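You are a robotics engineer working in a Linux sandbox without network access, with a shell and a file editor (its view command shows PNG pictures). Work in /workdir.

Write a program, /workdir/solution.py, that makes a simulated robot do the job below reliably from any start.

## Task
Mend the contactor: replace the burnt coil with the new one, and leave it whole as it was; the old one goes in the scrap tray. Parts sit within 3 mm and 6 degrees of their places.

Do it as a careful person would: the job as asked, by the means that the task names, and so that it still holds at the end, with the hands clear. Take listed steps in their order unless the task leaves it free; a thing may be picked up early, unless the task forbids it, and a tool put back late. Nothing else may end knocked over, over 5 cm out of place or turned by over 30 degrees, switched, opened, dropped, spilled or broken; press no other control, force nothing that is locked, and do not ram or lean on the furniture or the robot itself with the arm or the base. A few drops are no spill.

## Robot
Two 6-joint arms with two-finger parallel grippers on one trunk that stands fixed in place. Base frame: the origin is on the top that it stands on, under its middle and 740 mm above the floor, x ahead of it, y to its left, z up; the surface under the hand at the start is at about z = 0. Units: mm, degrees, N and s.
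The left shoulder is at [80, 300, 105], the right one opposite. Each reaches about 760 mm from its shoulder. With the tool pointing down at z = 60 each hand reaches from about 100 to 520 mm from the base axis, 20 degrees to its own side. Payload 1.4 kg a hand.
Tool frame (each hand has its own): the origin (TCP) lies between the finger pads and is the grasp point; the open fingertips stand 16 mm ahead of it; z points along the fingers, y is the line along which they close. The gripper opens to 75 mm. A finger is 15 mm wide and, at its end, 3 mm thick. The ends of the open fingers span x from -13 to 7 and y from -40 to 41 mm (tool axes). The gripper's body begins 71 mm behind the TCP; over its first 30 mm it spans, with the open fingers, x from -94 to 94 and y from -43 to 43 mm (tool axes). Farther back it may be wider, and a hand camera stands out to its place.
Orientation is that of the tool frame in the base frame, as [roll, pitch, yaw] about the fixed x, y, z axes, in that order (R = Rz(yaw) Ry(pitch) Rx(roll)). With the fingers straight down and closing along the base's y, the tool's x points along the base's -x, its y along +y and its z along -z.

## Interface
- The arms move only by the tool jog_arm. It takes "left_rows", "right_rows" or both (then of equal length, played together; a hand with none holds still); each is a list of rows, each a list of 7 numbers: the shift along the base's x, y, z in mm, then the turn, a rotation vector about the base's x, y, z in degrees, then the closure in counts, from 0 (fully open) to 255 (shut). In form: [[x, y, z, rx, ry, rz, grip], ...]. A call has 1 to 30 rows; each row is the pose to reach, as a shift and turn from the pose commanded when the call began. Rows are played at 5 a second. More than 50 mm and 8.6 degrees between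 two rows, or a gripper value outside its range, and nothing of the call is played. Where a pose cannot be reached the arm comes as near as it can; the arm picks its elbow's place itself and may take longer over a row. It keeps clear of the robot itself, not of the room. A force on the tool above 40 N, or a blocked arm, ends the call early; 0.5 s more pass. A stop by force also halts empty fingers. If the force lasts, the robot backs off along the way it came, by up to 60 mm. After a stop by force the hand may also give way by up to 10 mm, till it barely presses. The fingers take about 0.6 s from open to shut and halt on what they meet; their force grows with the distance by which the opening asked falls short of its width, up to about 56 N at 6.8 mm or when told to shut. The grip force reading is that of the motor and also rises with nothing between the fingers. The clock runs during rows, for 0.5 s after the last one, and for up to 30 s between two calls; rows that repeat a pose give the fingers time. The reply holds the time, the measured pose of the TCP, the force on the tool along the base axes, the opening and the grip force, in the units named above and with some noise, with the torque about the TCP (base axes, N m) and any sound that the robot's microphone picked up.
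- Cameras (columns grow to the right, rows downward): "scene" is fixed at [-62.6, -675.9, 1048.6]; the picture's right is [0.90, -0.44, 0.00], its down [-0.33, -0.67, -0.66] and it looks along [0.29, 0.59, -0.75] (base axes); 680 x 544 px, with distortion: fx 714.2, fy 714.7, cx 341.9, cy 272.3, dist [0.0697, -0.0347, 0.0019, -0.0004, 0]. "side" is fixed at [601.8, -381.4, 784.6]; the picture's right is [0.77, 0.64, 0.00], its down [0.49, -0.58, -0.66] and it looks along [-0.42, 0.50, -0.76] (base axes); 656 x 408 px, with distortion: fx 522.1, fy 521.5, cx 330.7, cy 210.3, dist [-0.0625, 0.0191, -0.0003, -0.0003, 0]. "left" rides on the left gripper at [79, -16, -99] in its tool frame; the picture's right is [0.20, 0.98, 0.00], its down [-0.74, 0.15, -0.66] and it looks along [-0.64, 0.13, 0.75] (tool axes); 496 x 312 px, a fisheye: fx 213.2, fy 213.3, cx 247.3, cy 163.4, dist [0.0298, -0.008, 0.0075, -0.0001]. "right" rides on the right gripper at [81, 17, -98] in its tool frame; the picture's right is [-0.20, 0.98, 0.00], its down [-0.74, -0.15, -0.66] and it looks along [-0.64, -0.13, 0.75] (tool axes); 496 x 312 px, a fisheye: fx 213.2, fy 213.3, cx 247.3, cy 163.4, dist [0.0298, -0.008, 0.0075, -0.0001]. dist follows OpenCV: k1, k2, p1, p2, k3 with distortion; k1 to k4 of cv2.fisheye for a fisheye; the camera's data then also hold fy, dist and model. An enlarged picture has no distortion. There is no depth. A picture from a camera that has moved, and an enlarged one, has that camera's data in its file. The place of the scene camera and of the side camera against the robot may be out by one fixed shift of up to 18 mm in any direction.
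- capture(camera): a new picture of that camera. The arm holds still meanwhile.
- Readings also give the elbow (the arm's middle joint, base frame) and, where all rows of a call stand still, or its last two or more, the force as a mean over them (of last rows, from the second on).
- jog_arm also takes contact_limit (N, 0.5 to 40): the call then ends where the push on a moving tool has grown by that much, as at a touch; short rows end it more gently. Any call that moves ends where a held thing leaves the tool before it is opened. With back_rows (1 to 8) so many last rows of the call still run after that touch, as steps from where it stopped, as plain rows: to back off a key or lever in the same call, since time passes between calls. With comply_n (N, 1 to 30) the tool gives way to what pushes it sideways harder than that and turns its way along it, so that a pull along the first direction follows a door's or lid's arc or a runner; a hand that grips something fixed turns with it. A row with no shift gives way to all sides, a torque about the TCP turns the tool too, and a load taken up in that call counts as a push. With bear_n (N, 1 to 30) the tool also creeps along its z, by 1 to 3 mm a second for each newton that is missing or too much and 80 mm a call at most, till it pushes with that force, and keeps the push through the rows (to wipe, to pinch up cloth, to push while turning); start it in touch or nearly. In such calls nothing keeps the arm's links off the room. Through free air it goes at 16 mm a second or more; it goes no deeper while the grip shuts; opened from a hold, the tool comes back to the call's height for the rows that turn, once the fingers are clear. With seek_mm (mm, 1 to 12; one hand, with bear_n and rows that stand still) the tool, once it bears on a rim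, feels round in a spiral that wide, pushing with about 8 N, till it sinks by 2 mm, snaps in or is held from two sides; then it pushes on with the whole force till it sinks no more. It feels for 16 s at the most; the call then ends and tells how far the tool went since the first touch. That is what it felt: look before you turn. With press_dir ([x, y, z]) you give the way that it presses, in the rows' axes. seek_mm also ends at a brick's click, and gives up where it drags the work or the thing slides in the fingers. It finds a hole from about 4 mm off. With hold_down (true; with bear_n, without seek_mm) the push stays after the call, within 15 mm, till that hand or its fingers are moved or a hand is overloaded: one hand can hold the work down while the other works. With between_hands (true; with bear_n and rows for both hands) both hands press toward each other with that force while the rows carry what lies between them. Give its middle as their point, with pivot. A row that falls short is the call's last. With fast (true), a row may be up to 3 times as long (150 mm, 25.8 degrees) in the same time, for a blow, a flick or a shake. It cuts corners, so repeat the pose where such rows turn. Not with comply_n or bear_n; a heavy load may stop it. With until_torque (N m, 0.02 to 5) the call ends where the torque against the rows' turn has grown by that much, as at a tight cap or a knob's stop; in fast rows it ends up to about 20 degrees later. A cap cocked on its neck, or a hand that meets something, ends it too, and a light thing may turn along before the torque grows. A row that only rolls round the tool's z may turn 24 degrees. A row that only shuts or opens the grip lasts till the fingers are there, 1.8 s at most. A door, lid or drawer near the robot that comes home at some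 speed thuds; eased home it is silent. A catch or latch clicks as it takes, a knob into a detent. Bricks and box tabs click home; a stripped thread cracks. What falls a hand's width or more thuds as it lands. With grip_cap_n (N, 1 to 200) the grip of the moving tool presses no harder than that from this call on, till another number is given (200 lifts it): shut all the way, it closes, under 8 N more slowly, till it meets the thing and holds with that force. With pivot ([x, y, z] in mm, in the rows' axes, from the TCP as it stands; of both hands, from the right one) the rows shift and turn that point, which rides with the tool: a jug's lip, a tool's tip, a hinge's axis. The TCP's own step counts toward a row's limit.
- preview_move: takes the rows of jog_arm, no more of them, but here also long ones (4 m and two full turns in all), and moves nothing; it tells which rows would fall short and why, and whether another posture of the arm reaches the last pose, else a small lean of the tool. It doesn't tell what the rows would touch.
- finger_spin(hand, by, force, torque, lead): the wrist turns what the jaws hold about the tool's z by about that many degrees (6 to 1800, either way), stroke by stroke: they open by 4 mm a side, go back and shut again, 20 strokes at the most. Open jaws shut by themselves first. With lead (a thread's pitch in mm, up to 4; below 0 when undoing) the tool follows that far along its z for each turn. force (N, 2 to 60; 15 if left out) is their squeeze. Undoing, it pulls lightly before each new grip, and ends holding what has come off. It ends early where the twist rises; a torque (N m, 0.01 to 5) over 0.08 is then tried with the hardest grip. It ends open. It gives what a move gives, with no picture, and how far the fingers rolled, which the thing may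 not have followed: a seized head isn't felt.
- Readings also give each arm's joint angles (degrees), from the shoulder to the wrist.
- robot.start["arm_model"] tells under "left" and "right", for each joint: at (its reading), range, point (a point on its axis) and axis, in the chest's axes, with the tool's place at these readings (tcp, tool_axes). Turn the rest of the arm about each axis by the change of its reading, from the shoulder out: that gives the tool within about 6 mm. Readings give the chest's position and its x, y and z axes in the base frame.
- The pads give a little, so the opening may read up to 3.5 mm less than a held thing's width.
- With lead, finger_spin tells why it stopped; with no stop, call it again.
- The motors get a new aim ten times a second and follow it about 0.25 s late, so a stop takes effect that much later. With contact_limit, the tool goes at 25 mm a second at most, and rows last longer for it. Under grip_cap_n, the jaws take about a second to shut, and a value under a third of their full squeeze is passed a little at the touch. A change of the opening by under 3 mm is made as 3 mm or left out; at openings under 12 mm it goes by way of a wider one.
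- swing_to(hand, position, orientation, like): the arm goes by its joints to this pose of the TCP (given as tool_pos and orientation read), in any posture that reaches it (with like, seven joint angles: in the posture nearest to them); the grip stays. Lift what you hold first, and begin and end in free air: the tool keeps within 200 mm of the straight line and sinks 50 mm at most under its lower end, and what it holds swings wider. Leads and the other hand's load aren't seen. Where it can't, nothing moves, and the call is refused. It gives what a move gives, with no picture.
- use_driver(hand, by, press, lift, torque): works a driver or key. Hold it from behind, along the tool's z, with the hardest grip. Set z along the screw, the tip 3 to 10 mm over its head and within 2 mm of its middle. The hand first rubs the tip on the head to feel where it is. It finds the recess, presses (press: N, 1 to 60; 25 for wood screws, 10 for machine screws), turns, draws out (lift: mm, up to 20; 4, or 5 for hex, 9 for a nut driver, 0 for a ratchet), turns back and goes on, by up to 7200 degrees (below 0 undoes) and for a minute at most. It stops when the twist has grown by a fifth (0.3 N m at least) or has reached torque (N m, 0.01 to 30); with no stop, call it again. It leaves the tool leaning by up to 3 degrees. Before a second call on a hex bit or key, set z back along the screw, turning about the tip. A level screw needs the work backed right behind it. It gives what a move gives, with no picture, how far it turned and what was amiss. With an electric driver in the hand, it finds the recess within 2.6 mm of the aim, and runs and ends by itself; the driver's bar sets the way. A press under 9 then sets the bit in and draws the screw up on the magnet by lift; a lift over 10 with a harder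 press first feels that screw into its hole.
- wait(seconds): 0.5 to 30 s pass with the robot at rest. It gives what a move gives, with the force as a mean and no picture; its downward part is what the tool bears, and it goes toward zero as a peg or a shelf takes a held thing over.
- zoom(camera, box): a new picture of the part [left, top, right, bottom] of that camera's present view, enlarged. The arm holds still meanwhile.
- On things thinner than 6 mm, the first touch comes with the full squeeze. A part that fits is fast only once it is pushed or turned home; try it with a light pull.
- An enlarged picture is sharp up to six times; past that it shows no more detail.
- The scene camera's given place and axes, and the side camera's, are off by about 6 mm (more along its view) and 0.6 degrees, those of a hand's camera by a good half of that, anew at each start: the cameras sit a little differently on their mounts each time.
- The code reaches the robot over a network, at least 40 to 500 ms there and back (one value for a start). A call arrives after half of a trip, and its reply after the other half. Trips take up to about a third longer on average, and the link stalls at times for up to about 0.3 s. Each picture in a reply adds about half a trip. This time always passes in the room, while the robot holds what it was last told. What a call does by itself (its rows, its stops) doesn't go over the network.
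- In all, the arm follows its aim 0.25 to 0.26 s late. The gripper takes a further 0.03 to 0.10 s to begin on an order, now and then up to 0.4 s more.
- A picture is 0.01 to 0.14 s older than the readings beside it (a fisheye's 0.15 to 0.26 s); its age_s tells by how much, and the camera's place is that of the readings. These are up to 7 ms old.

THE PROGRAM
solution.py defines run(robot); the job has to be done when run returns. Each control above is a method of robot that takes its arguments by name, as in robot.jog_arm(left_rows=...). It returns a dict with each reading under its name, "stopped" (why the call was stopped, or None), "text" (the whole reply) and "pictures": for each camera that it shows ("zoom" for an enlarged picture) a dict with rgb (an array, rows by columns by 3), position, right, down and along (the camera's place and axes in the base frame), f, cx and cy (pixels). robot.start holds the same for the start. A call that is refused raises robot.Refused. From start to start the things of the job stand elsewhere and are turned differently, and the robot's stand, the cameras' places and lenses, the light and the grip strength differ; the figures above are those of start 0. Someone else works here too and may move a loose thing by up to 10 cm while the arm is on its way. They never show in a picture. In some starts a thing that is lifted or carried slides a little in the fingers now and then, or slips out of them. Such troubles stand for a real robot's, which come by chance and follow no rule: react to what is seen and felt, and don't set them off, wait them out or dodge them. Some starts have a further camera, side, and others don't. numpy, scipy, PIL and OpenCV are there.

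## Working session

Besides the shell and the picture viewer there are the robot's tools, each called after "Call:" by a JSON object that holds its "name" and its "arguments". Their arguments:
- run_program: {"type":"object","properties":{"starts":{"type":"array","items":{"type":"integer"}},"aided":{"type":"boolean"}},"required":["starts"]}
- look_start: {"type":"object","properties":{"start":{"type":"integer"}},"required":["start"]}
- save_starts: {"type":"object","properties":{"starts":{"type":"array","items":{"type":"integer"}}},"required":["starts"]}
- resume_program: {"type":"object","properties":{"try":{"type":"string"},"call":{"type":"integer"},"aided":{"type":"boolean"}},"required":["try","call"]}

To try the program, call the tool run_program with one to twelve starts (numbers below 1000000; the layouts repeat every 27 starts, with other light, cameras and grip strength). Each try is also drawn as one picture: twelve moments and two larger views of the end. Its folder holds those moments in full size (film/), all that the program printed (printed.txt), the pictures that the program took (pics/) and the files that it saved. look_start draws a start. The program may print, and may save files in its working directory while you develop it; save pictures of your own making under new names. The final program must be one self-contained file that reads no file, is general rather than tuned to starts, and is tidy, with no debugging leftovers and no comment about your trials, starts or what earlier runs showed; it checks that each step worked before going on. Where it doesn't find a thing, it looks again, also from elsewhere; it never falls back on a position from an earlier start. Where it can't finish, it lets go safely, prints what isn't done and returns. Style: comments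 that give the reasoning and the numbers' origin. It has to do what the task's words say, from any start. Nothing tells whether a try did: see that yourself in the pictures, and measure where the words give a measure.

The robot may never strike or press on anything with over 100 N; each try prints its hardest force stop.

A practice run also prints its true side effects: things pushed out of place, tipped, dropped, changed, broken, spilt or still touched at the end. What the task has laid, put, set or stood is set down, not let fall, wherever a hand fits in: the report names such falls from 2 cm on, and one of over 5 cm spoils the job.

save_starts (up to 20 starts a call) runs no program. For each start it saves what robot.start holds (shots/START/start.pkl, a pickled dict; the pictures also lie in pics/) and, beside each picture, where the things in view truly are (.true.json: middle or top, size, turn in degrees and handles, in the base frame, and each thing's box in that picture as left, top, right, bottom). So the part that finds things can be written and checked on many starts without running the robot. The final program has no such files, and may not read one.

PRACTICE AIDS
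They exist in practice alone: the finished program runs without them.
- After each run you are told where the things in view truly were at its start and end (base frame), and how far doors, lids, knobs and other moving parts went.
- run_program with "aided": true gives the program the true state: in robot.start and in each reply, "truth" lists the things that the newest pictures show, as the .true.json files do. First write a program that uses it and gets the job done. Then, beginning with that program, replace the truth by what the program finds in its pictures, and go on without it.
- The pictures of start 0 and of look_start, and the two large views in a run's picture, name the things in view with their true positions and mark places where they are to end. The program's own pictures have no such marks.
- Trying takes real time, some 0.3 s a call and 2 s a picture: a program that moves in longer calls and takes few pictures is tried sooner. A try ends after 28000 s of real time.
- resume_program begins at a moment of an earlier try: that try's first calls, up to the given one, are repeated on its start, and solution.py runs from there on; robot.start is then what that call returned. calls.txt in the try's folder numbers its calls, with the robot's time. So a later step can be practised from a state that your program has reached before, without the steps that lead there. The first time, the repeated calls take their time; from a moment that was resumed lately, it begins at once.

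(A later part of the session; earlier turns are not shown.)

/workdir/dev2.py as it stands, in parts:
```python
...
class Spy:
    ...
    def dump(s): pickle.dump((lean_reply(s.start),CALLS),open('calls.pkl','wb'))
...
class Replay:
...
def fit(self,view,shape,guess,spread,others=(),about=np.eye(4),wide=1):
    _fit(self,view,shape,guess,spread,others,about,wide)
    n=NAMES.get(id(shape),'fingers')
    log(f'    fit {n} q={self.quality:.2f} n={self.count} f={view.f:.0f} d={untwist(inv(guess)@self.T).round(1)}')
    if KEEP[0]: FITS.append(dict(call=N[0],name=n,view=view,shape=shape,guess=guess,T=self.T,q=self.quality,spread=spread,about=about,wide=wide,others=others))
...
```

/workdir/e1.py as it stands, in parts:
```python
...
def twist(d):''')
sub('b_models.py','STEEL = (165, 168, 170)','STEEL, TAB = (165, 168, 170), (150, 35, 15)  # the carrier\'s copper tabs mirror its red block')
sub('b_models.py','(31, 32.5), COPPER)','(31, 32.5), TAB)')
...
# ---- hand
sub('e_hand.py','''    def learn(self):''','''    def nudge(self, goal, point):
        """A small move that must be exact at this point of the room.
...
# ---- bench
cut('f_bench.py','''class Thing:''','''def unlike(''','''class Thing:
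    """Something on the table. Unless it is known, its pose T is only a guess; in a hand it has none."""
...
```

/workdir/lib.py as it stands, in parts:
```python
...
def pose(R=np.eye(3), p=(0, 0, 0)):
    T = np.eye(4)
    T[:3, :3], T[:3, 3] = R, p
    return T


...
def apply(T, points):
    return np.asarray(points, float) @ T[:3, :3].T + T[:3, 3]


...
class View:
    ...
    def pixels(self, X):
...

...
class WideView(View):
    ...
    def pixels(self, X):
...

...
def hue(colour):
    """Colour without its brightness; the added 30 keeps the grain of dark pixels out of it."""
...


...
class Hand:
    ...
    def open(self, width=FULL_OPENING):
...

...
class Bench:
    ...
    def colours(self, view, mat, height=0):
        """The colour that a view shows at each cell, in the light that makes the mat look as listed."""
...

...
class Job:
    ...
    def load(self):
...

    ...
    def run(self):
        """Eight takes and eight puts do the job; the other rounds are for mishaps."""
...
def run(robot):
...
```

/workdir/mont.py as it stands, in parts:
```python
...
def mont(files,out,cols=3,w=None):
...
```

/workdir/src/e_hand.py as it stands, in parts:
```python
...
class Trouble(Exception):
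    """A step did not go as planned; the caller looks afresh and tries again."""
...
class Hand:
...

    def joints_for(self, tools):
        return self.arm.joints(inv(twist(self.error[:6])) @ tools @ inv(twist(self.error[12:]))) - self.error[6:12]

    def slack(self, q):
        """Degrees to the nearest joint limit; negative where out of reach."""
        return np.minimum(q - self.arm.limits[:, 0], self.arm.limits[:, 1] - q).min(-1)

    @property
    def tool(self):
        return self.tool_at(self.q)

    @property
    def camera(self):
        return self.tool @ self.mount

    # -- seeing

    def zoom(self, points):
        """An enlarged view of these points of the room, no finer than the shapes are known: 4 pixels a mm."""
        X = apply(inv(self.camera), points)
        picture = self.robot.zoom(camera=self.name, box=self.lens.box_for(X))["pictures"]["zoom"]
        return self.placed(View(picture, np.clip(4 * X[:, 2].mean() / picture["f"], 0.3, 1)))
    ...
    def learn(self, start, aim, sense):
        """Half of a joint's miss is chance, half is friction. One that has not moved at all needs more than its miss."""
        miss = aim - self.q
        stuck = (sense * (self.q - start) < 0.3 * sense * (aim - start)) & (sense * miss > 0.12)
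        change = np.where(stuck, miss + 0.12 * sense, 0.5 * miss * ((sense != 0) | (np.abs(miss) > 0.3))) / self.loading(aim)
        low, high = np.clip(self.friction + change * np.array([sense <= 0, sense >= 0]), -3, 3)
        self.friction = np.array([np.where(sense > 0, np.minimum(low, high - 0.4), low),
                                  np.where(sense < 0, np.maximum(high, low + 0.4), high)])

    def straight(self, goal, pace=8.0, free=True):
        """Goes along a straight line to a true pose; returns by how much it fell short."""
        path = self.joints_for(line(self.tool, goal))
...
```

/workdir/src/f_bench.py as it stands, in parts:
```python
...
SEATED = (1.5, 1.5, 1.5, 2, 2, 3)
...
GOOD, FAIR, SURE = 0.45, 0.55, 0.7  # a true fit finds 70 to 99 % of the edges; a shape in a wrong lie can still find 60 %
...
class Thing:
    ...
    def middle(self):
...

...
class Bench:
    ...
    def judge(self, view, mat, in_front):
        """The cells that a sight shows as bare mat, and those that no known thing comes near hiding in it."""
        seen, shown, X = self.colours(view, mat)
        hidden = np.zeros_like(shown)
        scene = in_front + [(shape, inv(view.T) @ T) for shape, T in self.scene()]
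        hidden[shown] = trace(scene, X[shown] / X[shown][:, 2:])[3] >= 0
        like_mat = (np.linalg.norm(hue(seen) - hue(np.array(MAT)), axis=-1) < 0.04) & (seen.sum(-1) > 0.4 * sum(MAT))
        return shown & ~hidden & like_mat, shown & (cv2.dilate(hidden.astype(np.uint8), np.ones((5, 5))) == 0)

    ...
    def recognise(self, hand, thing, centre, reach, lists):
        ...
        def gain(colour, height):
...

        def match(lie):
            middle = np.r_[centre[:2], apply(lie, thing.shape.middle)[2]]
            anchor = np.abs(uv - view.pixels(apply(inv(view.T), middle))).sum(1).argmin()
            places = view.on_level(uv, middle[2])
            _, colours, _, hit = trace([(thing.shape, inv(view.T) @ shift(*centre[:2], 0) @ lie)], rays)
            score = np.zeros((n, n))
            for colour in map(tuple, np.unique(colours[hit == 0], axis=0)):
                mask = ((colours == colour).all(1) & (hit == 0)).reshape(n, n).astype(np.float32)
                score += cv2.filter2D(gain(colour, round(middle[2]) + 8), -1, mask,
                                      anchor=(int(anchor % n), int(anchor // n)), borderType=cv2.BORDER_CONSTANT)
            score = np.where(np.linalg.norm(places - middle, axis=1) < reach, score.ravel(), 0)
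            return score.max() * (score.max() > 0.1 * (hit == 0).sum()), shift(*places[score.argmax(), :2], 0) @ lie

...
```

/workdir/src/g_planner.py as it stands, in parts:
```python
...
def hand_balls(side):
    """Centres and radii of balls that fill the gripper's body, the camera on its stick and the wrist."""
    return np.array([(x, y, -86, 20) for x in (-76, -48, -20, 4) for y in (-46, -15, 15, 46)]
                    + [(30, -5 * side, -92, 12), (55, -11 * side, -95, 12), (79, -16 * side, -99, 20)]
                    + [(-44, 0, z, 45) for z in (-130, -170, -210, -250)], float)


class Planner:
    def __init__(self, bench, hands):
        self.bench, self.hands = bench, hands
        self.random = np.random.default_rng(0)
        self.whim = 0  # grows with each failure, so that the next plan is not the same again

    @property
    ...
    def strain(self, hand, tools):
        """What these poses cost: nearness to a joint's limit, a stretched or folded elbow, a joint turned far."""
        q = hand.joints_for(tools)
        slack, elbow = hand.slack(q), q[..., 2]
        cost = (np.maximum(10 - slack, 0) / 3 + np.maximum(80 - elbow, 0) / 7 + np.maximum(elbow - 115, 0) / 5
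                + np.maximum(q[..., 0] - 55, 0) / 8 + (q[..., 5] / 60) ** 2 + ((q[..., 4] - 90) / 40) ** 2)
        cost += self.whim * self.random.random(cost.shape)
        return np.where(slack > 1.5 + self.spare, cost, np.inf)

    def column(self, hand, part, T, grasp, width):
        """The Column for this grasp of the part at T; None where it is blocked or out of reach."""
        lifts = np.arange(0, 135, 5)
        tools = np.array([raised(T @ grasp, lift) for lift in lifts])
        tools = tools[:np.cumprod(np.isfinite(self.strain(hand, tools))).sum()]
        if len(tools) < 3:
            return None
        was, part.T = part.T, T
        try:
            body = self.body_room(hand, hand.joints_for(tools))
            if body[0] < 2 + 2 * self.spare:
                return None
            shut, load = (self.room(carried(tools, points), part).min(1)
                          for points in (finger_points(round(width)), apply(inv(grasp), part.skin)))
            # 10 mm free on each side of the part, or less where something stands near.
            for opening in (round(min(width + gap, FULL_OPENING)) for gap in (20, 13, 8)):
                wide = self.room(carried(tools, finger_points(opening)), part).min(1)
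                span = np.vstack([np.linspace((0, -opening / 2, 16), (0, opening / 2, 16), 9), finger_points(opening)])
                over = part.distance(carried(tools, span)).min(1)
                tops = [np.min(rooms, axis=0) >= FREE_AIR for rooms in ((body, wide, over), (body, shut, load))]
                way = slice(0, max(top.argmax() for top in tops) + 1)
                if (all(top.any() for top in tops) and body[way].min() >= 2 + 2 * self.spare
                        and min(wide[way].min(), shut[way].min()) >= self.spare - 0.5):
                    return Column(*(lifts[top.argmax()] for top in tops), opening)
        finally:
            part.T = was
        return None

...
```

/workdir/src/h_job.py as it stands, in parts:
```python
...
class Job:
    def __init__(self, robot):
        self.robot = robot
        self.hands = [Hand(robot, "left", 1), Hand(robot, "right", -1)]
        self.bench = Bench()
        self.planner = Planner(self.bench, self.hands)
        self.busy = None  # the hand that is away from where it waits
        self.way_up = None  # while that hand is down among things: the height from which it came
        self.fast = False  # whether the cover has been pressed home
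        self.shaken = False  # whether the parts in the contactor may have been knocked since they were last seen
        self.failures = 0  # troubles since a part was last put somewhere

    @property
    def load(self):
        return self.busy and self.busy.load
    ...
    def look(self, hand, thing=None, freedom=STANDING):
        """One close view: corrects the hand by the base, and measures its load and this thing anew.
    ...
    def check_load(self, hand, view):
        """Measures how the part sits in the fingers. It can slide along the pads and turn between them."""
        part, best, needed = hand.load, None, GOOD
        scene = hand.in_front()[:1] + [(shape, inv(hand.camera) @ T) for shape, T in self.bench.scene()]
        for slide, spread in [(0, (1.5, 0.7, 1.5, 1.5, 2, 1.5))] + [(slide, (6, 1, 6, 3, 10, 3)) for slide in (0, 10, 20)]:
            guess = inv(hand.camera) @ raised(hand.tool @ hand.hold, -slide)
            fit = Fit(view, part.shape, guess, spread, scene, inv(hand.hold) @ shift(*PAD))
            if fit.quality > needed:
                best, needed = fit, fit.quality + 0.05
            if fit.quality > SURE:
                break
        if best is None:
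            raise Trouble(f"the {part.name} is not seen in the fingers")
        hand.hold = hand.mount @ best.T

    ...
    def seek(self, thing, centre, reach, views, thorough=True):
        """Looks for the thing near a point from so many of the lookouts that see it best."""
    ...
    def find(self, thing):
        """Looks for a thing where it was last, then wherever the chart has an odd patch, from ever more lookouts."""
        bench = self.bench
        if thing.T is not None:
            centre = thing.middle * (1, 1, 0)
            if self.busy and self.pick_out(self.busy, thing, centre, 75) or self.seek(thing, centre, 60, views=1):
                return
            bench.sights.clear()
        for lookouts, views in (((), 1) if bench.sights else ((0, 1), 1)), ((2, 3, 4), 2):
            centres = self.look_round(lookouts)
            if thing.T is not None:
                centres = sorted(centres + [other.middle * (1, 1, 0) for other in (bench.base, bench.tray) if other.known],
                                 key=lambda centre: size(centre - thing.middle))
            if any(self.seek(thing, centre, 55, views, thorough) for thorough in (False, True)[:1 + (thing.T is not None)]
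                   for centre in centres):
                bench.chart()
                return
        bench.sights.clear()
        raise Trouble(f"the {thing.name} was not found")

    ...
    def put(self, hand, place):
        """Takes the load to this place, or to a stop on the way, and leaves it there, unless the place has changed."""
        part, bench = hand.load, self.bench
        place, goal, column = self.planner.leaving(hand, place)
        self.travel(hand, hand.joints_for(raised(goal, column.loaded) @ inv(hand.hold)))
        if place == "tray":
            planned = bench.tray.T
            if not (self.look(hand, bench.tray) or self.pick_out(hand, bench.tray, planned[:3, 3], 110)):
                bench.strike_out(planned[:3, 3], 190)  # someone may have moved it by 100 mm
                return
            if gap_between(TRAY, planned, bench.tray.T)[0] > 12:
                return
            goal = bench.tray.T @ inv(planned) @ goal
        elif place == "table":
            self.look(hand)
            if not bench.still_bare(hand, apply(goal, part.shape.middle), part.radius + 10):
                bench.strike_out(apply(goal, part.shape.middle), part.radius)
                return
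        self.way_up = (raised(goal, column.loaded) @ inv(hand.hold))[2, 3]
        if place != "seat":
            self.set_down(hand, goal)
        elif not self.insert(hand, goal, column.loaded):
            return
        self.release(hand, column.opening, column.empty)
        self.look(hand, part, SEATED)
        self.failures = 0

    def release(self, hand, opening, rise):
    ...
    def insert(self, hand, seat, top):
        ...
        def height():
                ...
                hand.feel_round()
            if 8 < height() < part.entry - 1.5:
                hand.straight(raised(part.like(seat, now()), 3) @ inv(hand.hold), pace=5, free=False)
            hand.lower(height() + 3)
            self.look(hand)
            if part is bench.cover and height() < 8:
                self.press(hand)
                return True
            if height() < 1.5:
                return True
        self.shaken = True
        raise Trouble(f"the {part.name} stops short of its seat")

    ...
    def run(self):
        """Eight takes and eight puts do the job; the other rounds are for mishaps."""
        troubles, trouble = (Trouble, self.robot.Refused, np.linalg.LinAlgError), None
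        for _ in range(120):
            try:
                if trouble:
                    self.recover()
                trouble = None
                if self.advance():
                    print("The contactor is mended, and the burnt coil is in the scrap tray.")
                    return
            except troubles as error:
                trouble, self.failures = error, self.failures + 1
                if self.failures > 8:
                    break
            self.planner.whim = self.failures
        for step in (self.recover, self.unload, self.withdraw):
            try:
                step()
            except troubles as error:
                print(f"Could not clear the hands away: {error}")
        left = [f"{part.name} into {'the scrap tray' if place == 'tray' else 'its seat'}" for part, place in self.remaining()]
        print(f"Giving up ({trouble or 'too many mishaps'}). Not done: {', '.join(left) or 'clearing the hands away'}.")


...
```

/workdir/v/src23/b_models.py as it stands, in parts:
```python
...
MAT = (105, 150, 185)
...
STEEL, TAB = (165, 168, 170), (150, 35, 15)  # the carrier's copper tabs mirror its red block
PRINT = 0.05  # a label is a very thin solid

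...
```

```bash
cd /workdir; grep -h "taking" runs/025_start9/log.txt | cut -c1-120 | tail -9; for d in runs/024* runs/025*; do echo -n "$d "; grep -o "fr \[.*\]" $d/log.txt | tr -d 'fr[]' | awk '{for(i=1;i<=NF;i++){a=$i<0?-$i:$i; if(a>m[i])m[i]=a}} END{print m[1],m[2],m[3],m[4]}'; done; awk -F'[][]' '$2>=262 && $2<=322' runs/025_start4/log.txt | grep -v "fit SPRING q=0.[0-3]" | cut -c1-150 | head -70
```

```text
[152]   taking left q=[ -3.  21. 126.  68.  67.  27.] grasp=[ -0.  -1.  27.  35.  35. -85.] w=38 (30, 15, 58)
[220]   taking left q=[ -4.  24. 126.  68.  68.  25.] grasp=[ -0.  -1.  27.  35.  35. -85.] w=38 (30, 15, 58)
[287]   taking left q=[ -4.  24. 126.  68.  68.  25.] grasp=[ -0.  -1.  27.  35.  35. -85.] w=38 (30, 20, 58)
[354]   taking left q=[ -4.  24. 126.  68.  68.  25.] grasp=[ -0.  -1.  27.  35.  35. -85.] w=38 (30, 20, 58)
[421]   taking left q=[ -4.  24. 126.  68.  69.  25.] grasp=[ -0.  -1.  27.  35.  35. -85.] w=38 (30, 20, 58)
[487]   taking left q=[ -4.  24. 126.  68.  69.  25.] grasp=[ -0.  -1.  27.  35.  35. -85.] w=38 (30, 20, 58)
[554]   taking left q=[ -4.  24. 126.  68.  68.  25.] grasp=[ -0.  -1.  27.  35.  35. -85.] w=38 (30, 20, 58)
[621]   taking left q=[ -4.  23. 126.  68.  69.  25.] grasp=[ -0.  -1.  27.  35.  35. -85.] w=38 (30, 20, 58)
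[688]   taking left q=[ -4.  24. 126.  68.  69.  25.] grasp=[ -0.  -1.  27.  35.  35. -85.] w=38 (30, 25, 58)
runs/024_start1 1.2 1.3 0.9 1.
runs/024_start3 1.6 1.4 0.8 1.2
runs/024_start5 1.4 1.2 0.8 0.5
runs/024_start6 1.3 1.3 0.9 1.
runs/025_start1 1.4 0.9 1. 0.7
runs/025_start10 1.4 1.2 0.8 0.9
runs/025_start4 1.2 1 0.6 0.8
runs/025_start7 1.7 0.9 0.9 0.7
runs/025_start8 1.8 1.1 0.9 0.7
runs/025_start9 3. 1.2 3. 3.
[262]     fit BASE q=0.95 n=1442 f=756 d=[ 0.7 -1.2  0.2  0.1 -0.1 -0. ]
[262] > pick_out right spring    t=523.6
[263]   route right n=43 top=202
[264] > pick_out right spring    t=530.5
[265]   route right n=29 top=167
[266]   route left n=73 top=189
[269]     fit BASE q=0.85 n=1089 f=1022 d=[ 1.2 -1.3  1.4 -0.1 -0.3 -0.1]
[270]   route left n=25 top=205
[272]     fit BASE q=0.87 n=1443 f=947 d=[ 0.2 -0.7  2.2 -0.1 -0.1  0. ]
[273]   route left n=44 top=204
[275]   route left n=29 top=164
[276]   route right n=75 top=188
[279]     fit BASE q=0.95 n=1292 f=835 d=[-0.4  0.9 -0.8  0.   0.1 -0.1]
[280]   route right n=25 top=204
[282]     fit BASE q=0.95 n=1438 f=765 d=[-0.  -0.9  0.9  0.1 -0.1  0. ]
[283]   route right n=43 top=203
[285]   route right n=44 top=193
[287]     fit BASE q=0.92 n=1512 f=792 d=[ 0.2  0.   0.2 -0.2 -0.1 -0. ]
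[287] > pick_out right spring    t=579.9
[288]   route right n=35 top=193
[290]     fit BASE q=0.96 n=1298 f=835 d=[-1.   0.9 -0.8  0.1  0.1  0.1]
[290] > pick_out right spring    t=584.5
[291]   route right n=25 top=204
[293]     fit BASE q=0.94 n=1441 f=758 d=[ 0.7 -1.1  0.4 -0.  -0.1  0. ]
[293] > pick_out right spring    t=588.2
[294]   route right n=23 top=202
[296]     fit BASE q=0.89 n=1336 f=645 d=[ 0.2 -0.9 -1.1 -0.2  0.  -0.2]
[296] > pick_out right spring    t=592.1
[297]   route right n=21 top=168
[298] > pick_out right spring    t=597.1
[299]   route right n=21 top=169
[301]     fit BASE q=0.92 n=1336 f=654 d=[-0.2  0.7  0.2 -0.  -0.   0.1]
[301] > pick_out right spring    t=601.6
[302]   route right n=33 top=193
[304]     fit BASE q=0.91 n=1512 f=792 d=[-0.5  0.4  0.4  0.   0.   0. ]
[304] > pick_out right spring    t=605.2
[305]     fit SPRING q=0.51 n=139 f=857 d=[  4.  -12.3  18.3   1.2  13.   -3.9]
[305]     fit SPRING q=0.44 n=126 f=857 d=[ -2.4  -0.7  17.5 -15.7  12.1   5. ]
[306]     fit SPRING q=0.40 n=140 f=1078 d=[-1.1 -4.1  6.  -3.3  9.1  3.4]
[306]   route right n=35 top=193
[308]     fit BASE q=0.95 n=1301 f=842 d=[-0.2  0.3 -0.7  0.   0.1  0. ]
[308] > pick_out right spring    t=613.3
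[309]   route right n=25 top=204
[311]     fit BASE q=0.94 n=1444 f=754 d=[ 1.2 -1.8  0.7  0.1 -0.1 -0.1]
[311] > pick_out right spring    t=619.3
[312]   route right n=23 top=203
[314]     fit BASE q=0.88 n=1324 f=652 d=[-0.8 -0.  -0.9 -0.1  0.   0.1]
[314] > pick_out right spring    t=623.8
[315]   route right n=20 top=169
[316] > pick_out right spring    t=629.5
[317]   route right n=21 top=169
[319]     fit BASE q=0.90 n=1340 f=661 d=[ 0.5 -0.6 -0.4 -0.1 -0.  -0.2]
[319] > pick_out right spring    t=634.6
[319] !! TROUBLE in find: the spring was not found
[319] > recover  t=634.6
[320] > find spring t=636.1
[320] > pick_out right spring   t=636.1
[321]   route right n=51 top=168
[322]   route left n=73 top=187
```

```bash
cd /workdir && awk -F'[][]' '$2>=205 && $2<=262' runs/025_start4/log.txt | grep -v "fit SPRING q=0.[0-3]\|fit BASE\|route" | cut -c1-170 | head -60; grep -n "leaving table" runs/025_start4/log.txt | cut -c1-150
```

```text
[205]     fit NEW_COIL q=0.86 n=619 f=393 d=[-0.3  0.  -0.1 -0.1  0.1  0.1]
[205]     gap 0.80 -0.47
[207]   nudge z 77.3 short [-0.6  0.5  0.5 -0.5  0.2  0.3] F [ 0.4  0.  -0.8] fr [-1.2 -1.   0.4  0.4]
[208]     fit NEW_COIL q=0.83 n=616 f=391 d=[-0.   0.  -0.1 -0.1 -0.1 -0.1]
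[208]     gap 1.02 -0.50
[209]   nudge z 77.4 short [-0.1  0.5  0.5 -0.4  0.1 -0.5] F [ 0.1  0.4 -1.2] fr [-1.2 -1.   0.4  0.4]
[210]     fit NEW_COIL q=0.86 n=612 f=389 d=[ 0. -0. -0. -0. -0.  0.]
[210]     gap 1.10 -0.46
[211]   nudge z 77.4 short [ 0.2  0.7  0.4 -0.6 -0.   0. ] F [ 0.6 -0.4 -0.9] fr [-1.2 -1.   0.4  0.4]
[212]     fit NEW_COIL q=0.86 n=619 f=393 d=[ 0.1 -0.   0.1  0.1  0.1  0. ]
[212]     gap 0.22 -0.37
[215]   lower 5.6 held=False z 41.6 F [ 0.7  0.1 -0.6]
[216]   straight r to [302.1 -61.1  51.8] short [ 0.3  0.7  1.9  0.1 -0.3  0. ] F [ 2.6  2.4 -0.5] w 45.4
[221]   lower 4.1 held=True z 20.5 F [-1.2 -2.2 -2.4]
[222]     fit NEW_COIL q=0.76 n=330 f=334 d=[-0.7 -0.  -0.3 -0.4  0.3  0.5]
[224]   straight r to [302.8 -61.   84.4] short [-1.2 -1.3 -3.7 -0.6  0.5 -0. ] F [-0.9 -0.6  0.3] w 65.3
[225]     fit NEW_COIL q=0.93 n=397 f=414 d=[ 0.4 -0.1 -0.2  0.7  0.1 -1. ]
[225]   in seat new coil True [-0.3  0.4  0.1  0.8 -0.3 -0.5]
[225] > take spring seat t=440.4
[225]   taking right q=[ 74.  13. 114.  40.  91.  11.] grasp=[ -5.  -3.  22.   4. -15.  30.] w=30 (30, 15, 50)
[228] > find spring t=448.7
[228] > pick_out right spring   t=448.7
[234] > pick_out left spring    t=470.6
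[250] > pick_out right spring    t=496.9
[253] > pick_out right spring    t=502.5
[255] > pick_out right spring    t=508.7
[258] > pick_out right spring    t=514.1
[259]     fit SPRING q=0.44 n=501 f=866 d=[ 1.7 14.3 14.6  1.2  9.2 10. ]
[259]     fit SPRING q=0.47 n=364 f=866 d=[-1.   2.9 16.9  1.2 14.5  3.4]
[259]     fit SPRING q=0.48 n=417 f=866 d=[-10.   -1.5 -14.8  -5.4  10.8  -2.3]
[262] > pick_out right spring    t=523.6
93:[70]   leaving table [ 358. -500.    0.    0.    0.  -30.] q=[-36.   9. 111.  42.  87.  -8.] hold=[ -5.2   0.2  59.2  -0.4 -20.4  -0. ]
124:[98]   leaving table [ 310. -284.    0.    0.    0.    0.] q=[  1.   7. 119.  57.  88.   0.] hold=[-4.9  0.1 37.3 -0.5  0.5 -0.5]
158:[125]   leaving table [142.  28.   0.   0.   0.  30.] q=[ 73.  14. 112.  42.  90.  10.] hold=[ -5.   -3.   23.3   4.6 -12.7  31.7]
```

```bash
cd /workdir && awk -F'[][]' '$2>=125 && $2<=140' runs/025_start4/log.txt | cut -c1-140 | head -14; ls runs/025_start4/pics/*.png | awk -F'[/_]' '$5>=215 && $5<=250' | xargs -n1 basename | tr '\n' ' '; python3 - <<'E'
from dev2 import *
rb=Replay('runs/025_start4',235);j=Job(rb)
views=[]
z=Hand.zoom
def zz(s,p):
    v=z(s,p);views.append((N[0],v));return v
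Hand.zoom=zz
try: j.run()
except End: pass
ims=[]
for n,v in views:
    if n>=226:
        im=v.rgb[:,:,::-1].copy()
        for P,c in (((142,28,0),(0,0,255)),((181,57,0),(0,255,0))):
            cv2.circle(im,tuple(v.pixels(apply(inv(v.T),P)).astype(int)),4,c,-1)
        cv2.putText(im,str(n),(4,16),0,.55,(0,0,255),2);ims.append(cv2.resize(im,(400,400)))
mont(ims,'v/a.png',3)
E
```

```text
[125]     fit SPRING q=0.58 n=583 f=450 d=[ 1.3  0.  -1.3 -0.9 -0.9  0.2]
[125]     fit SPRING q=0.61 n=581 f=450 d=[ 1.3  0.  -1.4 -1.  -1.   0.7]
[125]     fit SPRING q=0.42 n=577 f=450 d=[10.4  5.5 -0.6  2.9 -6.6  0.2]
[125]     fit SPRING q=0.52 n=581 f=450 d=[ 5.6  3.2 12.7  0.4  2.9 -1. ]
[125]     fit BASE q=0.88 n=1239 f=450 d=[-0.2 -0.   0.4  0.  -0.   0. ]
[125] > put right table t=273.4
[125]   leaving table [142.  28.   0.   0.   0.  30.] q=[ 73.  14. 112.  42.  90.  10.] hold=[ -5.   -3.   23.3   4.6 -12.7  31.7]
[125]   route right n=29 top=120
[127]     fit SPRING q=0.83 n=588 f=548 d=[-0.8 -0.1  0.5  0.2  1.1 -0. ]
[128] > set_down right  t=282.1
[129]   straight r to [139.3  23.2  30.7] short [ 1.   0.4  0.6  0.1 -0.1 -0.1] F [-0.4 -1.  -1.6] w 28.8
[136]   lower 25.0 held=True z -0.2 F [-0.6 -1.4 -1.2]
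[138]   straight r to [137.7  20.8  52.8] short [ 0.7  0.5  1.8  0.4 -0.2 -0.1] F [-0.3  0.5  0.7] w 49.0
[139]     fit SPRING q=0.86 n=576 f=614 d=[ 0.9  1.8 -0.   1.6 -1.   1. ]
217_zoom.png 221_zoom.png 227_zoom.png 231_zoom.png 235_zoom.png 236_zoom.png 239_zoom.png 242_zoom.png 244_zoom.png 246_zoom.png 
```

View /workdir/v/a.png

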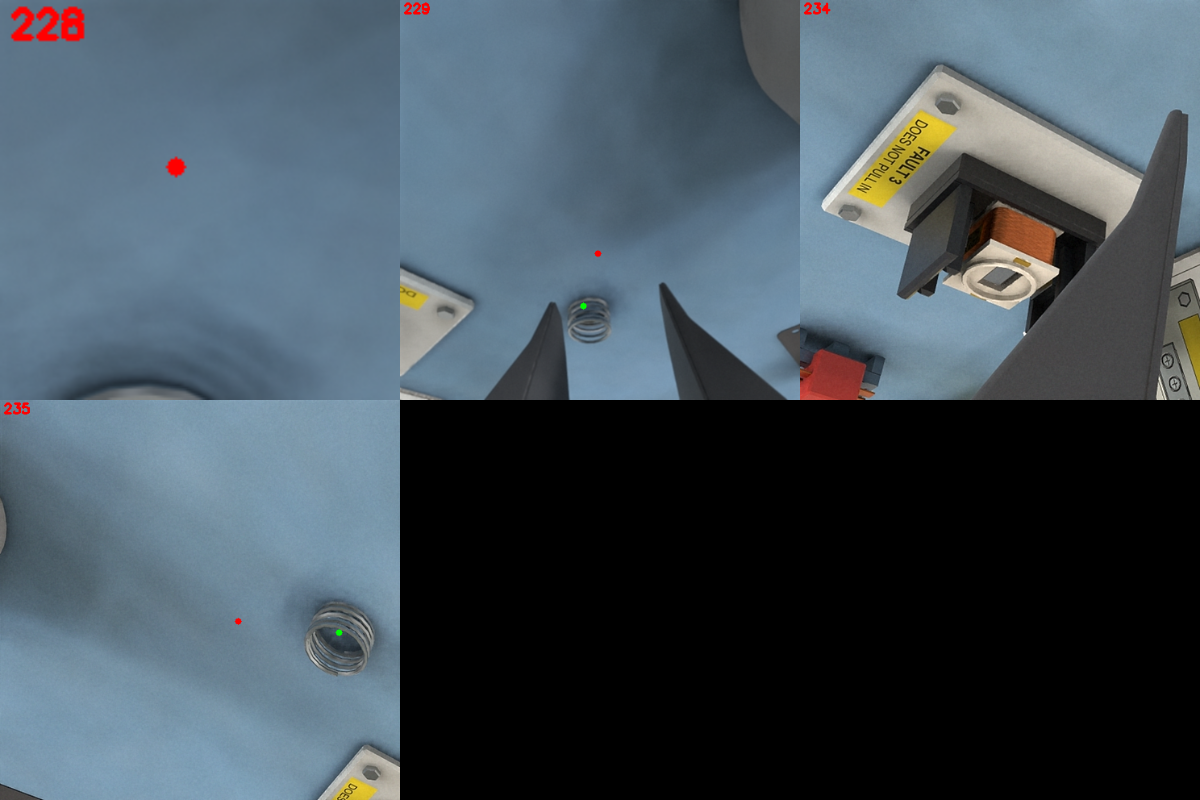

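```bash
cd /workdir && cat > t32.py <<'E'
from dev2 import *
rb=Replay('runs/025_start4',287);j=Job(rb)
charts=[]
c=Bench.chart
def cc(s):
    r=c(s);charts.append((N[0],list(s.sights),[(t.T,t.known) for t in s.things],r));return r
Bench.chart=cc
views=[]
rc=Bench.recognise
def rr(s,hand,thing,centre,reach,lists):
    import copy
    views.append((N[0],hand.name,centre,reach));return rc(s,hand,thing,centre,reach,lists)
Bench.recognise=rr
try: j.run()
except End: pass
b=j.bench
pickle.dump((charts,),open('v/charts4.pkl','wb'))
for n,sights,_,r in charts: print(n,len(sights),np.round(r))
ims=[]
for view,mat,front in charts[-1][1]:
    seen,shown,X=b.colours(view,mat)
    i,k=(181-70)//4,(57+620)//4
    sub=(seen*shown[...,None])[i-15:i+16,k-15:k+16]
    ims.append(cv2.resize(np.clip(sub,0,255).astype(np.uint8)[:,:,::-1],(186,186),interpolation=cv2.INTER_NEAREST))
    print(sub[12:19,12:19].reshape(-1,3).mean(0).round())
ims.append(cv2.resize(b.bare[i-15:i+16,k-15:k+16].astype(np.uint8)[...,None].repeat(3,2)*255,(186,186),interpolation=cv2.INTER_NEAREST))
mont(ims,'v/a.png',6)
E
python3 t32.py
```

```text
31 4 [[ 192. -539.    0.]
 [ 255.   91.    0.]]
31 4 [[ 192. -539.    0.]
 [ 255.   91.    0.]
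 [ 516. -308.    0.]]
43 4 [[ 192. -539.    0.]
 [ 255.   91.    0.]]
43 4 [[ 192. -539.    0.]
 [ 255.   91.    0.]]
50 4 [[ 192. -539.    0.]]
249 4 [[ 193. -539.    0.]]
285 10 [[ 175. -559.    0.]]
[65. 85. 99.]
[40. 52. 61.]
[ 70.  94. 113.]
[50. 67. 79.]
[66. 85. 98.]
[62. 80. 92.]
[0. 0. 0.]
[ 71.  97. 116.]
[ 66.  91. 111.]
[0. 0. 0.]
```

View /workdir/v/a.png

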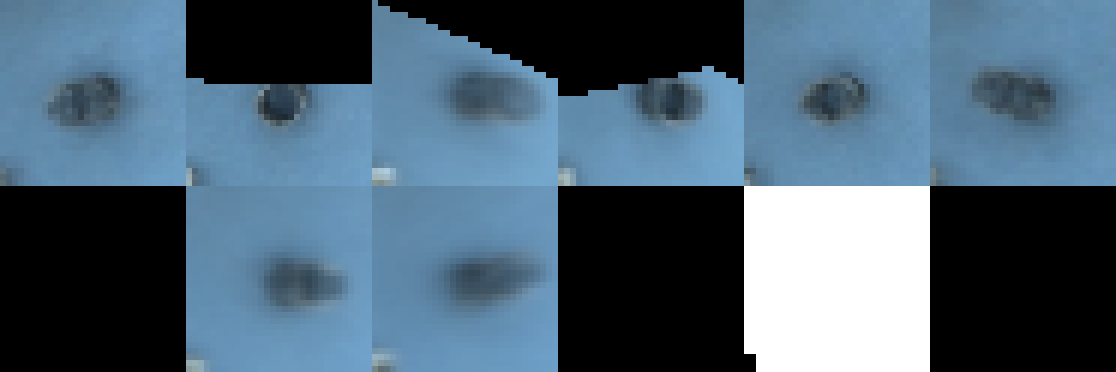

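```bash
cd /workdir && awk -F'[][]' '$2>=190 && $2<=209' runs/025_start7/log.txt | cut -c1-140 | tail -22; echo; awk -F'[][]' '$2>=208 && $2<=223' runs/025_start10/log.txt | cut -c1-140 | tail -16; echo;  awk -F'[][]' '$2>=180 && $2<=250' runs/025_start8/log.txt | grep -v "gap\|nudge\|fit" | cut -c1-140 | tail -26
```

```text
[191]   nudge z 71.1 short [ 0.  -0.7  0.1  0.5  0.2 -0.3] F [-0.8 -1.  -1.3] fr [-1.  -0.9  0.6  0.5]
[192]     fit NEW_COIL q=0.85 n=496 f=311 d=[-0.5 -0.   0.  -0.3  0.2 -0.1]
[192]     fit BASE q=0.94 n=877 f=311 d=[ 0.4 -0.7 -0.  -0.   0.  -0.2]
[192]     gap 0.80 0.16
[193]   nudge z 71.1 short [ 0.6 -0.7 -0.4  1.1  0.2 -0.6] F [-1.1 -1.8 -1.9] fr [-1.  -0.9  0.6  0.5]
[194]     fit NEW_COIL q=0.87 n=502 f=310 d=[ 0.1  0.1  0.   0.3 -0.   0.2]
[194]     fit BASE q=0.93 n=876 f=310 d=[-0.  -0.1 -0.2 -0.   0.   0. ]
[194]     gap 0.85 0.26
[199]   lower 6.3 held=False z 36.4 F [-0.9  0.4 -2.5]
[200]   straight r to [350.4  32.9  45.5] short [ 1.2  0.1 -0.4 -0.1 -0.2  0. ] F [ 0.3  0.  -0.1] w 45.4
[206]   lower 6.4 held=True z 20.5 F [-1.2 -0.4 -1.2]
[207]     fit NEW_COIL q=0.00 n=0 f=270 d=[ 0.  0.  0. -0. -0.  0.]
[207]     fit NEW_COIL q=0.00 n=0 f=270 d=[ 0.  0.  0. -0. -0.  0.]
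[207]     fit NEW_COIL q=0.00 n=0 f=270 d=[ 0.  0. -0. -0. -0.  0.]
[207]     fit NEW_COIL q=0.00 n=0 f=270 d=[ 0.  0.  0. -0. -0.  0.]
[207] !! TROUBLE in insert: the new coil is not seen in the fingers
[207] > recover  t=467.3
[209]   straight r to [350.1  31.8  97.6] short [ 1.7  1.5  1.5  0.2 -0.4 -0.1] F [ 0.1 -1.3 -1.3] w 45.4
[209] > put right seat t=473.3
[209]   leaving seat [357.  33.  20.   0.   0.  -0.] q=[ 55.  25.  93.  41. 114.  50.] hold=[ -6.4  -0.1  22.5   0.2 -30.4   0.3]
[209] > insert right   t=473.3
[209] > steer right new coil    t=473.3

[210]   lower 5.8 held=True z 44.0 F [-0.5 -3.  -1.5]
[213]   feel z 27.7
[220]   lower 10.7 held=True z 21.8 F [-1.4 -3.7 -1.4]
[221]     fit NEW_COIL q=0.00 n=0 f=258 d=[ 0.  0.  0.  0.  0. -0.]
[221]     fit NEW_COIL q=0.00 n=0 f=258 d=[ 0.  0.  0.  0.  0. -0.]
[221]     fit NEW_COIL q=0.00 n=0 f=258 d=[ 0.  0.  0.  0.  0. -0.]
[221]     fit NEW_COIL q=0.00 n=0 f=258 d=[ 0. -0.  0.  0.  0. -0.]
[221] !! TROUBLE in insert: the new coil is not seen in the fingers
[221] > recover  t=421.4
[223]   straight r to [353.2 126.   90.7] short [-0.   1.   3.9  0.5 -0.4  0. ] F [ 2.9  3.6 -0.7] w 45.4
[223] > put right seat t=425.9
[223]   leaving seat [361. 124.  20.   0.   0.   0.] q=[ 62.  48.  57.  58. 122.  55.] hold=[ -5.6  -0.1  21.4  -1.3 -35.3   1.1]
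[223]   route right n=8 top=96

[180]   leaving seat [258.  32.  20.   0.   0.   3.] q=[43. 31. 87. 75. 78. 47.] hold=[-2.5 -0.  26.4 -0.  14.9  0. ]
[180]   route left n=27 top=118
[181] > insert left   t=447.4
[181] > steer left new coil    t=447.4
[185] > steer left new coil    t=452.2
[187]   straight l to [255.6  31.8  74.8] short [-1.7  0.3  1.  -0.1  0.3  0.1] F [ 1.9 -1.6 -1.3] w 45.5
[193]   lower 6.2 held=False z 42.1 F [ 2.8 -2.2 -1. ]
[194]   straight l to [255.6  31.8  49.3] short [-0.2  0.1 -7.5  0.4 -0.2 -0.4] F [ 3.7 -3.8  2.9] w 45.5
[199]   lower 13.5 held=True z 31.2 F [ 3.5 -2.1  0.4]
[200] > steer left new coil    t=474.3
[202]   straight l to [255.1  32.7  75. ] short [-1.3  0.4 -0.6  0.2  0.2  0. ] F [ 0.6  0.8 -0.9] w 45.5
[209]   lower 7.2 held=False z 37.9 F [-1.3  0.3 -1.2]
[210]   straight l to [255.6  31.8  49.3] short [ 0.3 -1.  -7.1  0.2  0.5  0.2] F [-2.1  1.7  1. ] w 45.5
[215]   lower 13.1 held=True z 30.4 F [-0.7  0.9 -1.5]
[216] > steer left new coil    t=497.0
[218]   straight l to [255.1  31.   74.9] short [-0.  -0.8 -0.7  0.2  0.3 -0. ] F [ 0.2  1.  -1.9] w 45.5
[226]   lower 7.1 held=False z 37.2 F [ 2.  -1.  -0.3]
[227]   straight l to [255.6  31.8  49.3] short [ 0.5 -0.5 -6.7  0.3  0.5  0.1] F [-2.5  1.4  1.1] w 45.5
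[232]   lower 12.7 held=True z 30.2 F [-1.   0.7 -1.4]
[233] > steer left new coil    t=520.8
[235]   straight l to [256.6  31.8  75. ] short [-0.1 -0.9 -0.8 -0.   0.   0.1] F [ 0.4  0.7 -1.4] w 45.5
[242]   lower 6.6 held=False z 41.9 F [-0.8  0.  -1.8]
[243]   straight l to [255.6  31.8  49.3] short [ 0.9  0.3 -6.9  0.1  0.2  0.2] F [-0.1 -1.1  2. ] w 45.5
[248]   lower 12.9 held=True z 30.8 F [-2.6  2.  -1.6]
[249] !! TROUBLE in insert: the new coil stops short of its seat
[249] > recover  t=544.0
```

```bash
cd /workdir && python3 - <<'E'
from dev2 import *
s,c=pickle.load(open('/workdir/runs/025_start8/calls.pkl','rb'))
for k in (193,196,197,209,213,230,246):
    r=c[k][2];T=pose(Rotation.from_euler('xyz',r['left_orientation'],degrees=True).as_matrix(),r['left_tool_pos'])
    F=np.array(r['left_contact_force']);M=np.array(r['left_ft_torque'])
    p=np.cross(F,M)/F.dot(F)*1000
    print(k,r['left_tool_pos'],r['left_orientation'],F,M,p.round(),(T[:3,:3].T@p).round())
E
awk -F'[][]' '$2>=192 && $2<=201' runs/025_start8/log.txt | cut -c1-140;  awk -F'[][]' '$2>=249' runs/025_start8/log.txt | grep "leaving\|taking" | head -4 | cut -c1-150; python3 rq.py runs/025_start8 NEW_COIL 200 200p 216 2>&1 | tail -2
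```

```text
193 [248.7, 35.4, 60.7] [178.6, -18.3, -174.5] [ 3.7 -3.8  2.9] [ 0.12 -0.1  -0.01] [ 9. 11.  2.] [-9. 10. -5.]
196 [248.4, 35.5, 60.6] [178.1, -18.6, -174.5] [-2.9  2.9  2.9] [-0.15 -0.3  -0.02] [ 32. -20.  52.] [-12. -21. -59.]
197 [248.5, 35.6, 60.6] [178.0, -18.8, -174.5] [-3.   2.5  4.4] [-0.1  -0.44  0.03] [ 58. -10.  45.] [-39. -13. -62.]
209 [248.0, 36.3, 60.2] [178.4, -17.7, -175.1] [-2.1  1.7  1. ] [ 0.01 -0.1   0.01] [14.  4. 23.] [ -7.   3. -26.]
213 [248.0, 36.3, 59.9] [178.0, -18.0, -175.0] [-2.1  1.1  5.9] [-0.13 -0.37  0.01] [ 54. -18.  23.] [-43. -22. -39.]
230 [248.2, 36.1, 59.7] [178.1, -18.0, -174.8] [-1.5  0.4  6.7] [-0.07 -0.39 -0.04] [ 55. -11.  13.] [-47. -15. -29.]
246 [247.6, 35.2, 60.2] [177.7, -18.4, -174.9] [-2.   2.8  5.1] [-0.15 -0.47  0.05] [ 67. -18.  36.] [-51. -21. -56.]
[193]   lower 6.2 held=False z 42.1 F [ 2.8 -2.2 -1. ]
[194]   straight l to [255.6  31.8  49.3] short [-0.2  0.1 -7.5  0.4 -0.2 -0.4] F [ 3.7 -3.8  2.9] w 45.5
[199]   lower 13.5 held=True z 31.2 F [ 3.5 -2.1  0.4]
[200]     fit NEW_COIL q=0.84 n=595 f=473 d=[ 0.2  0.  -0.1  0.  -0.5  0. ]
[200]     fit BASE q=0.91 n=1075 f=473 d=[ 0.1 -0.1  0.1 -0.   0.   0. ]
[200] > steer left new coil    t=474.3
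[201]     fit NEW_COIL q=0.84 n=598 f=473 d=[ 0.1  0.1 -0.   0.2 -0.1 -0. ]
[201]     fit BASE q=0.91 n=1076 f=473 d=[-0.  0. -0. -0.  0.  0.]
[201]     gap 1.04 -17.21
[251]   leaving table [262. 268.   0.   0.   0.   0.] q=[  6.  17. 114.  68.  87.   7.] hold=[-2.4  0.  26.5 -0.2 15.8 -0.1]
[265]   taking left q=[  8.   1. 128.  54.  88.   9.] grasp=[-4.  0. 26.  0. -0.  0.] w=46 (35, 15, 66)
[278]   leaving seat [258.  32.  20.   0.   0.   3.] q=[47. 21. 98. 64. 88. 52.] hold=[-4.2  0.  26.4  0.   0.4 -0.1]
[310]   taking left q=[ 28.  11. 116.  51.  84. -28.] grasp=[-5.  0. 23.  0. -5.  0.] w=30 (30, 15, 50)
The contactor is mended, and the burnt coil is in the scrap tray.
```

View /workdir/v/a.png

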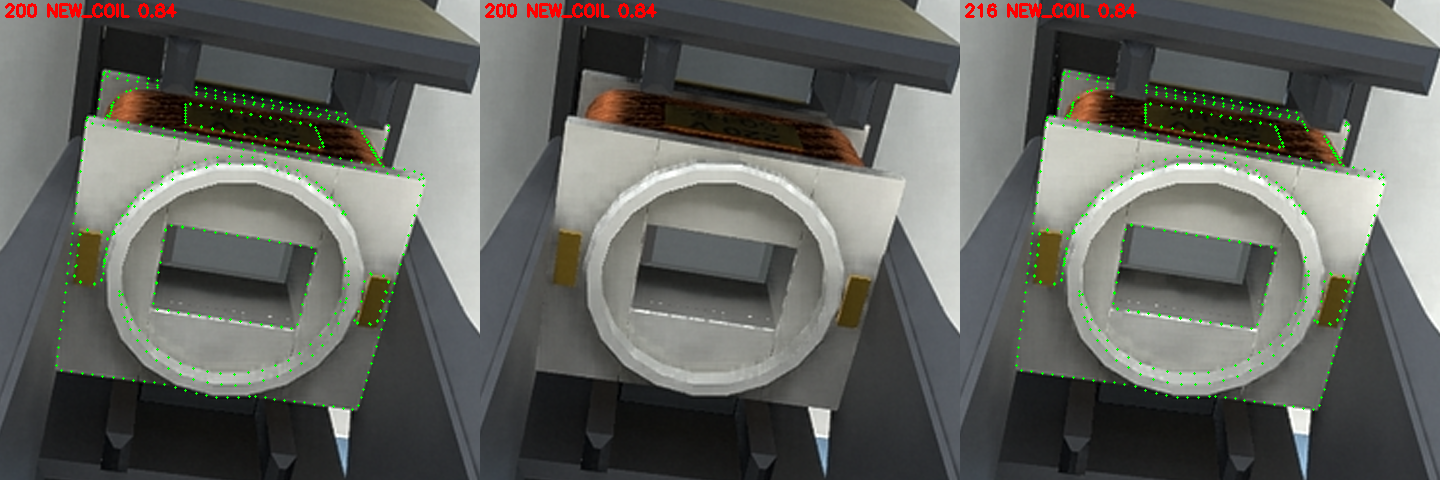

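```bash
cd /workdir && cp -r src v/src25 && python3 - <<'E'
from ed import *
sub('g_planner.py','''    """Centres and radii of balls that fill the gripper's body, the camera on its stick and the wrist."""
    return np.array([(x, y, -86, 20) for x in (-76, -48, -20, 4) for y in (-46, -15, 15, 46)]
''','''    """Centres and radii of balls that fill the fingers' heels, the gripper's body, the camera and the wrist."""
    rows = [(-82, -68, 17), (-60, -60, 17)] + [(x, -86, 20) for x in (-76, -48, -20, 4)]
    return np.array([(x, y, z, radius) for x, z, radius in rows for y in (-46, -15, 15, 46)]
''')
sub('g_planner.py','''        self.whim = 0  # grows with each failure, so that the next plan is not the same again
''','''        self.mishaps = []  # where the tool was at each trouble since a part was last put somewhere
''')
sub('g_planner.py','''        cost += self.whim * self.random.random(cost.shape)
''','''        # The next plan should not be the one that has just failed: not within 40 mm and 20 degrees of it.
        for T in self.mishaps:
            apart = ((tools - T) ** 2 * (4, 4, 4, 40.0 ** -2)).sum((1, 2))
            cost += 8 * np.exp(-apart) + self.random.random(cost.shape)
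''')
sub('g_planner.py','''>= self.spare - 0.5):''','''>= 0.8 + self.spare / 2):''')
sub('h_job.py','''        self.failures = 0  # troubles since a part was last put somewhere

    @property
''','''
    @property
    def failures(self):
        return len(self.planner.mishaps)

    @property
''')
sub('h_job.py','''        self.look(hand, part, SEATED)
        self.failures = 0
''','''        self.look(hand, part, SEATED)
        self.planner.mishaps.clear()
''')
sub('h_job.py','''                trouble, self.failures = error, self.failures + 1
                if self.failures > 8:
                    break
            self.planner.whim = self.failures
''','''                trouble = error
                self.planner.mishaps.append((self.busy or self.hands[0]).tool)
                if self.failures > 8:
                    break
''')
sub('h_job.py','''            if fit.quality > needed:
''','''            if not slide and fit.count < 60 and fit.quality <= GOOD:
                return  # it is hidden from the camera, which tells nothing
            if fit.quality > needed:
''')
sub('h_job.py','if height() < 1.5:','if height() < min(part.entry / 2, 3):')
sub('h_job.py','self.seek(thing, centre, 60, views=1)','self.seek(thing, centre, 110, views=1)')
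sub('e_hand.py','''                                  np.where(sense < 0, np.maximum(high, low + 0.4), high)])
''','''                                  np.where(sense < 0, np.maximum(high, low + 0.4), high)])
        if np.abs(self.friction).max() > 2.9:  # friction alone stays under 2 degrees
            raise Trouble("something is in the hand's way")
''')
sub('b_models.py','''PRINT = 0.05''','''WIRES = (78, 96, 108)  # the spring from afar, where its wire, its shade and the mat run together
PRINT = 0.05''')
sub('f_bench.py','''cv2.filter2D(gain(colour, round(middle[2]) + 8), -1, mask,''','''cv2.filter2D(gain(WIRES if colour == STEEL else colour, round(middle[2]) + 8), -1, mask,''')
sub('f_bench.py','''        like_mat = (np.linalg.norm(hue(seen) - hue(np.array(MAT)), axis=-1) < 0.04) & (seen.sum(-1) > 0.4 * sum(MAT))
''','''        # Shadows are wide and soft, while the spring is a small dark spot of almost the mat's hue.
        light = np.clip(seen.mean(-1), 0, 255).astype(np.uint8)
        like_mat = ((np.linalg.norm(hue(seen) - hue(np.array(MAT)), axis=-1) < 0.04)
                    & (light > np.maximum(0.4 * np.mean(MAT), 0.8 * cv2.medianBlur(light, 17))))
''')
E
python3 build.py; ls shots | tr '\n' ' '; cat t29.py | head -30; cat ed.py
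```

```text
0 1 10 11 12 13 14 15 16 17 18 19 2 3 4 5 6 7 8 9 from dev2 import *
def replay(d,n):
    rb=Replay(d,n);j=Job(rb)
    try: j.run()
    except End: pass
    return j
j=replay('runs/023_start4',252);b=j.bench;p=j.planner;part=b.carrier
print(untwist(part.T),untwist(b.leaflet.T),untwist(b.base.T),[c.middle.round() for c in b.clutter])
ims=[chartpic(b)]
def why(j,part):
  b=j.bench;p=j.planner
  for h in j.hands:
    for k in p.downward(part,part.T):
        g=part.grasps[k];T=part.T@g;s=p.strain(h,T[None])[0]
        if np.isfinite(s) and round(untwist(g@spin(0,180,0))[4])%10==0 and part.widths[k]<50:
            q=h.joints_for(T[None]);c=p.column(h,part,part.T,g,part.widths[k])
            e=c and p.destination(h,part,g,part.widths[k],p.goals(part,PL,part.rests[:1]))
            print(h.name[0],untwist(g@spin(0,180,0))[3:].round(),q[0].round(),f'{s:.1f} {part.awkward[k]:.1f} body {p.body_room(h,q)[0]:.0f}',c and tuple(map(int,c)),e and round(e[0],1))
PL='seat';why(j,part)
j=replay('runs/023_start5',129);ims.append(chartpic(j.bench));PL='tray';why(j,j.bench.old)
cv2.imwrite('v/a.png',np.hstack(ims))
def sub(f,a,b):
    f='/workdir/src/'+f;s=open(f).read();assert s.count(a)==1,(f,s.count(a),a);open(f,'w').write(s.replace(a,b))
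def cut(f,a,b,new):
    """replaces from marker a up to marker b"""
    f='/workdir/src/'+f;s=open(f).read();assert s.count(a)==1,(f,s.count(a),a);i=s.index(a);j=s.index(b,i+1) if b else len(s);open(f,'w').write(s[:i]+new+s[j:])
```

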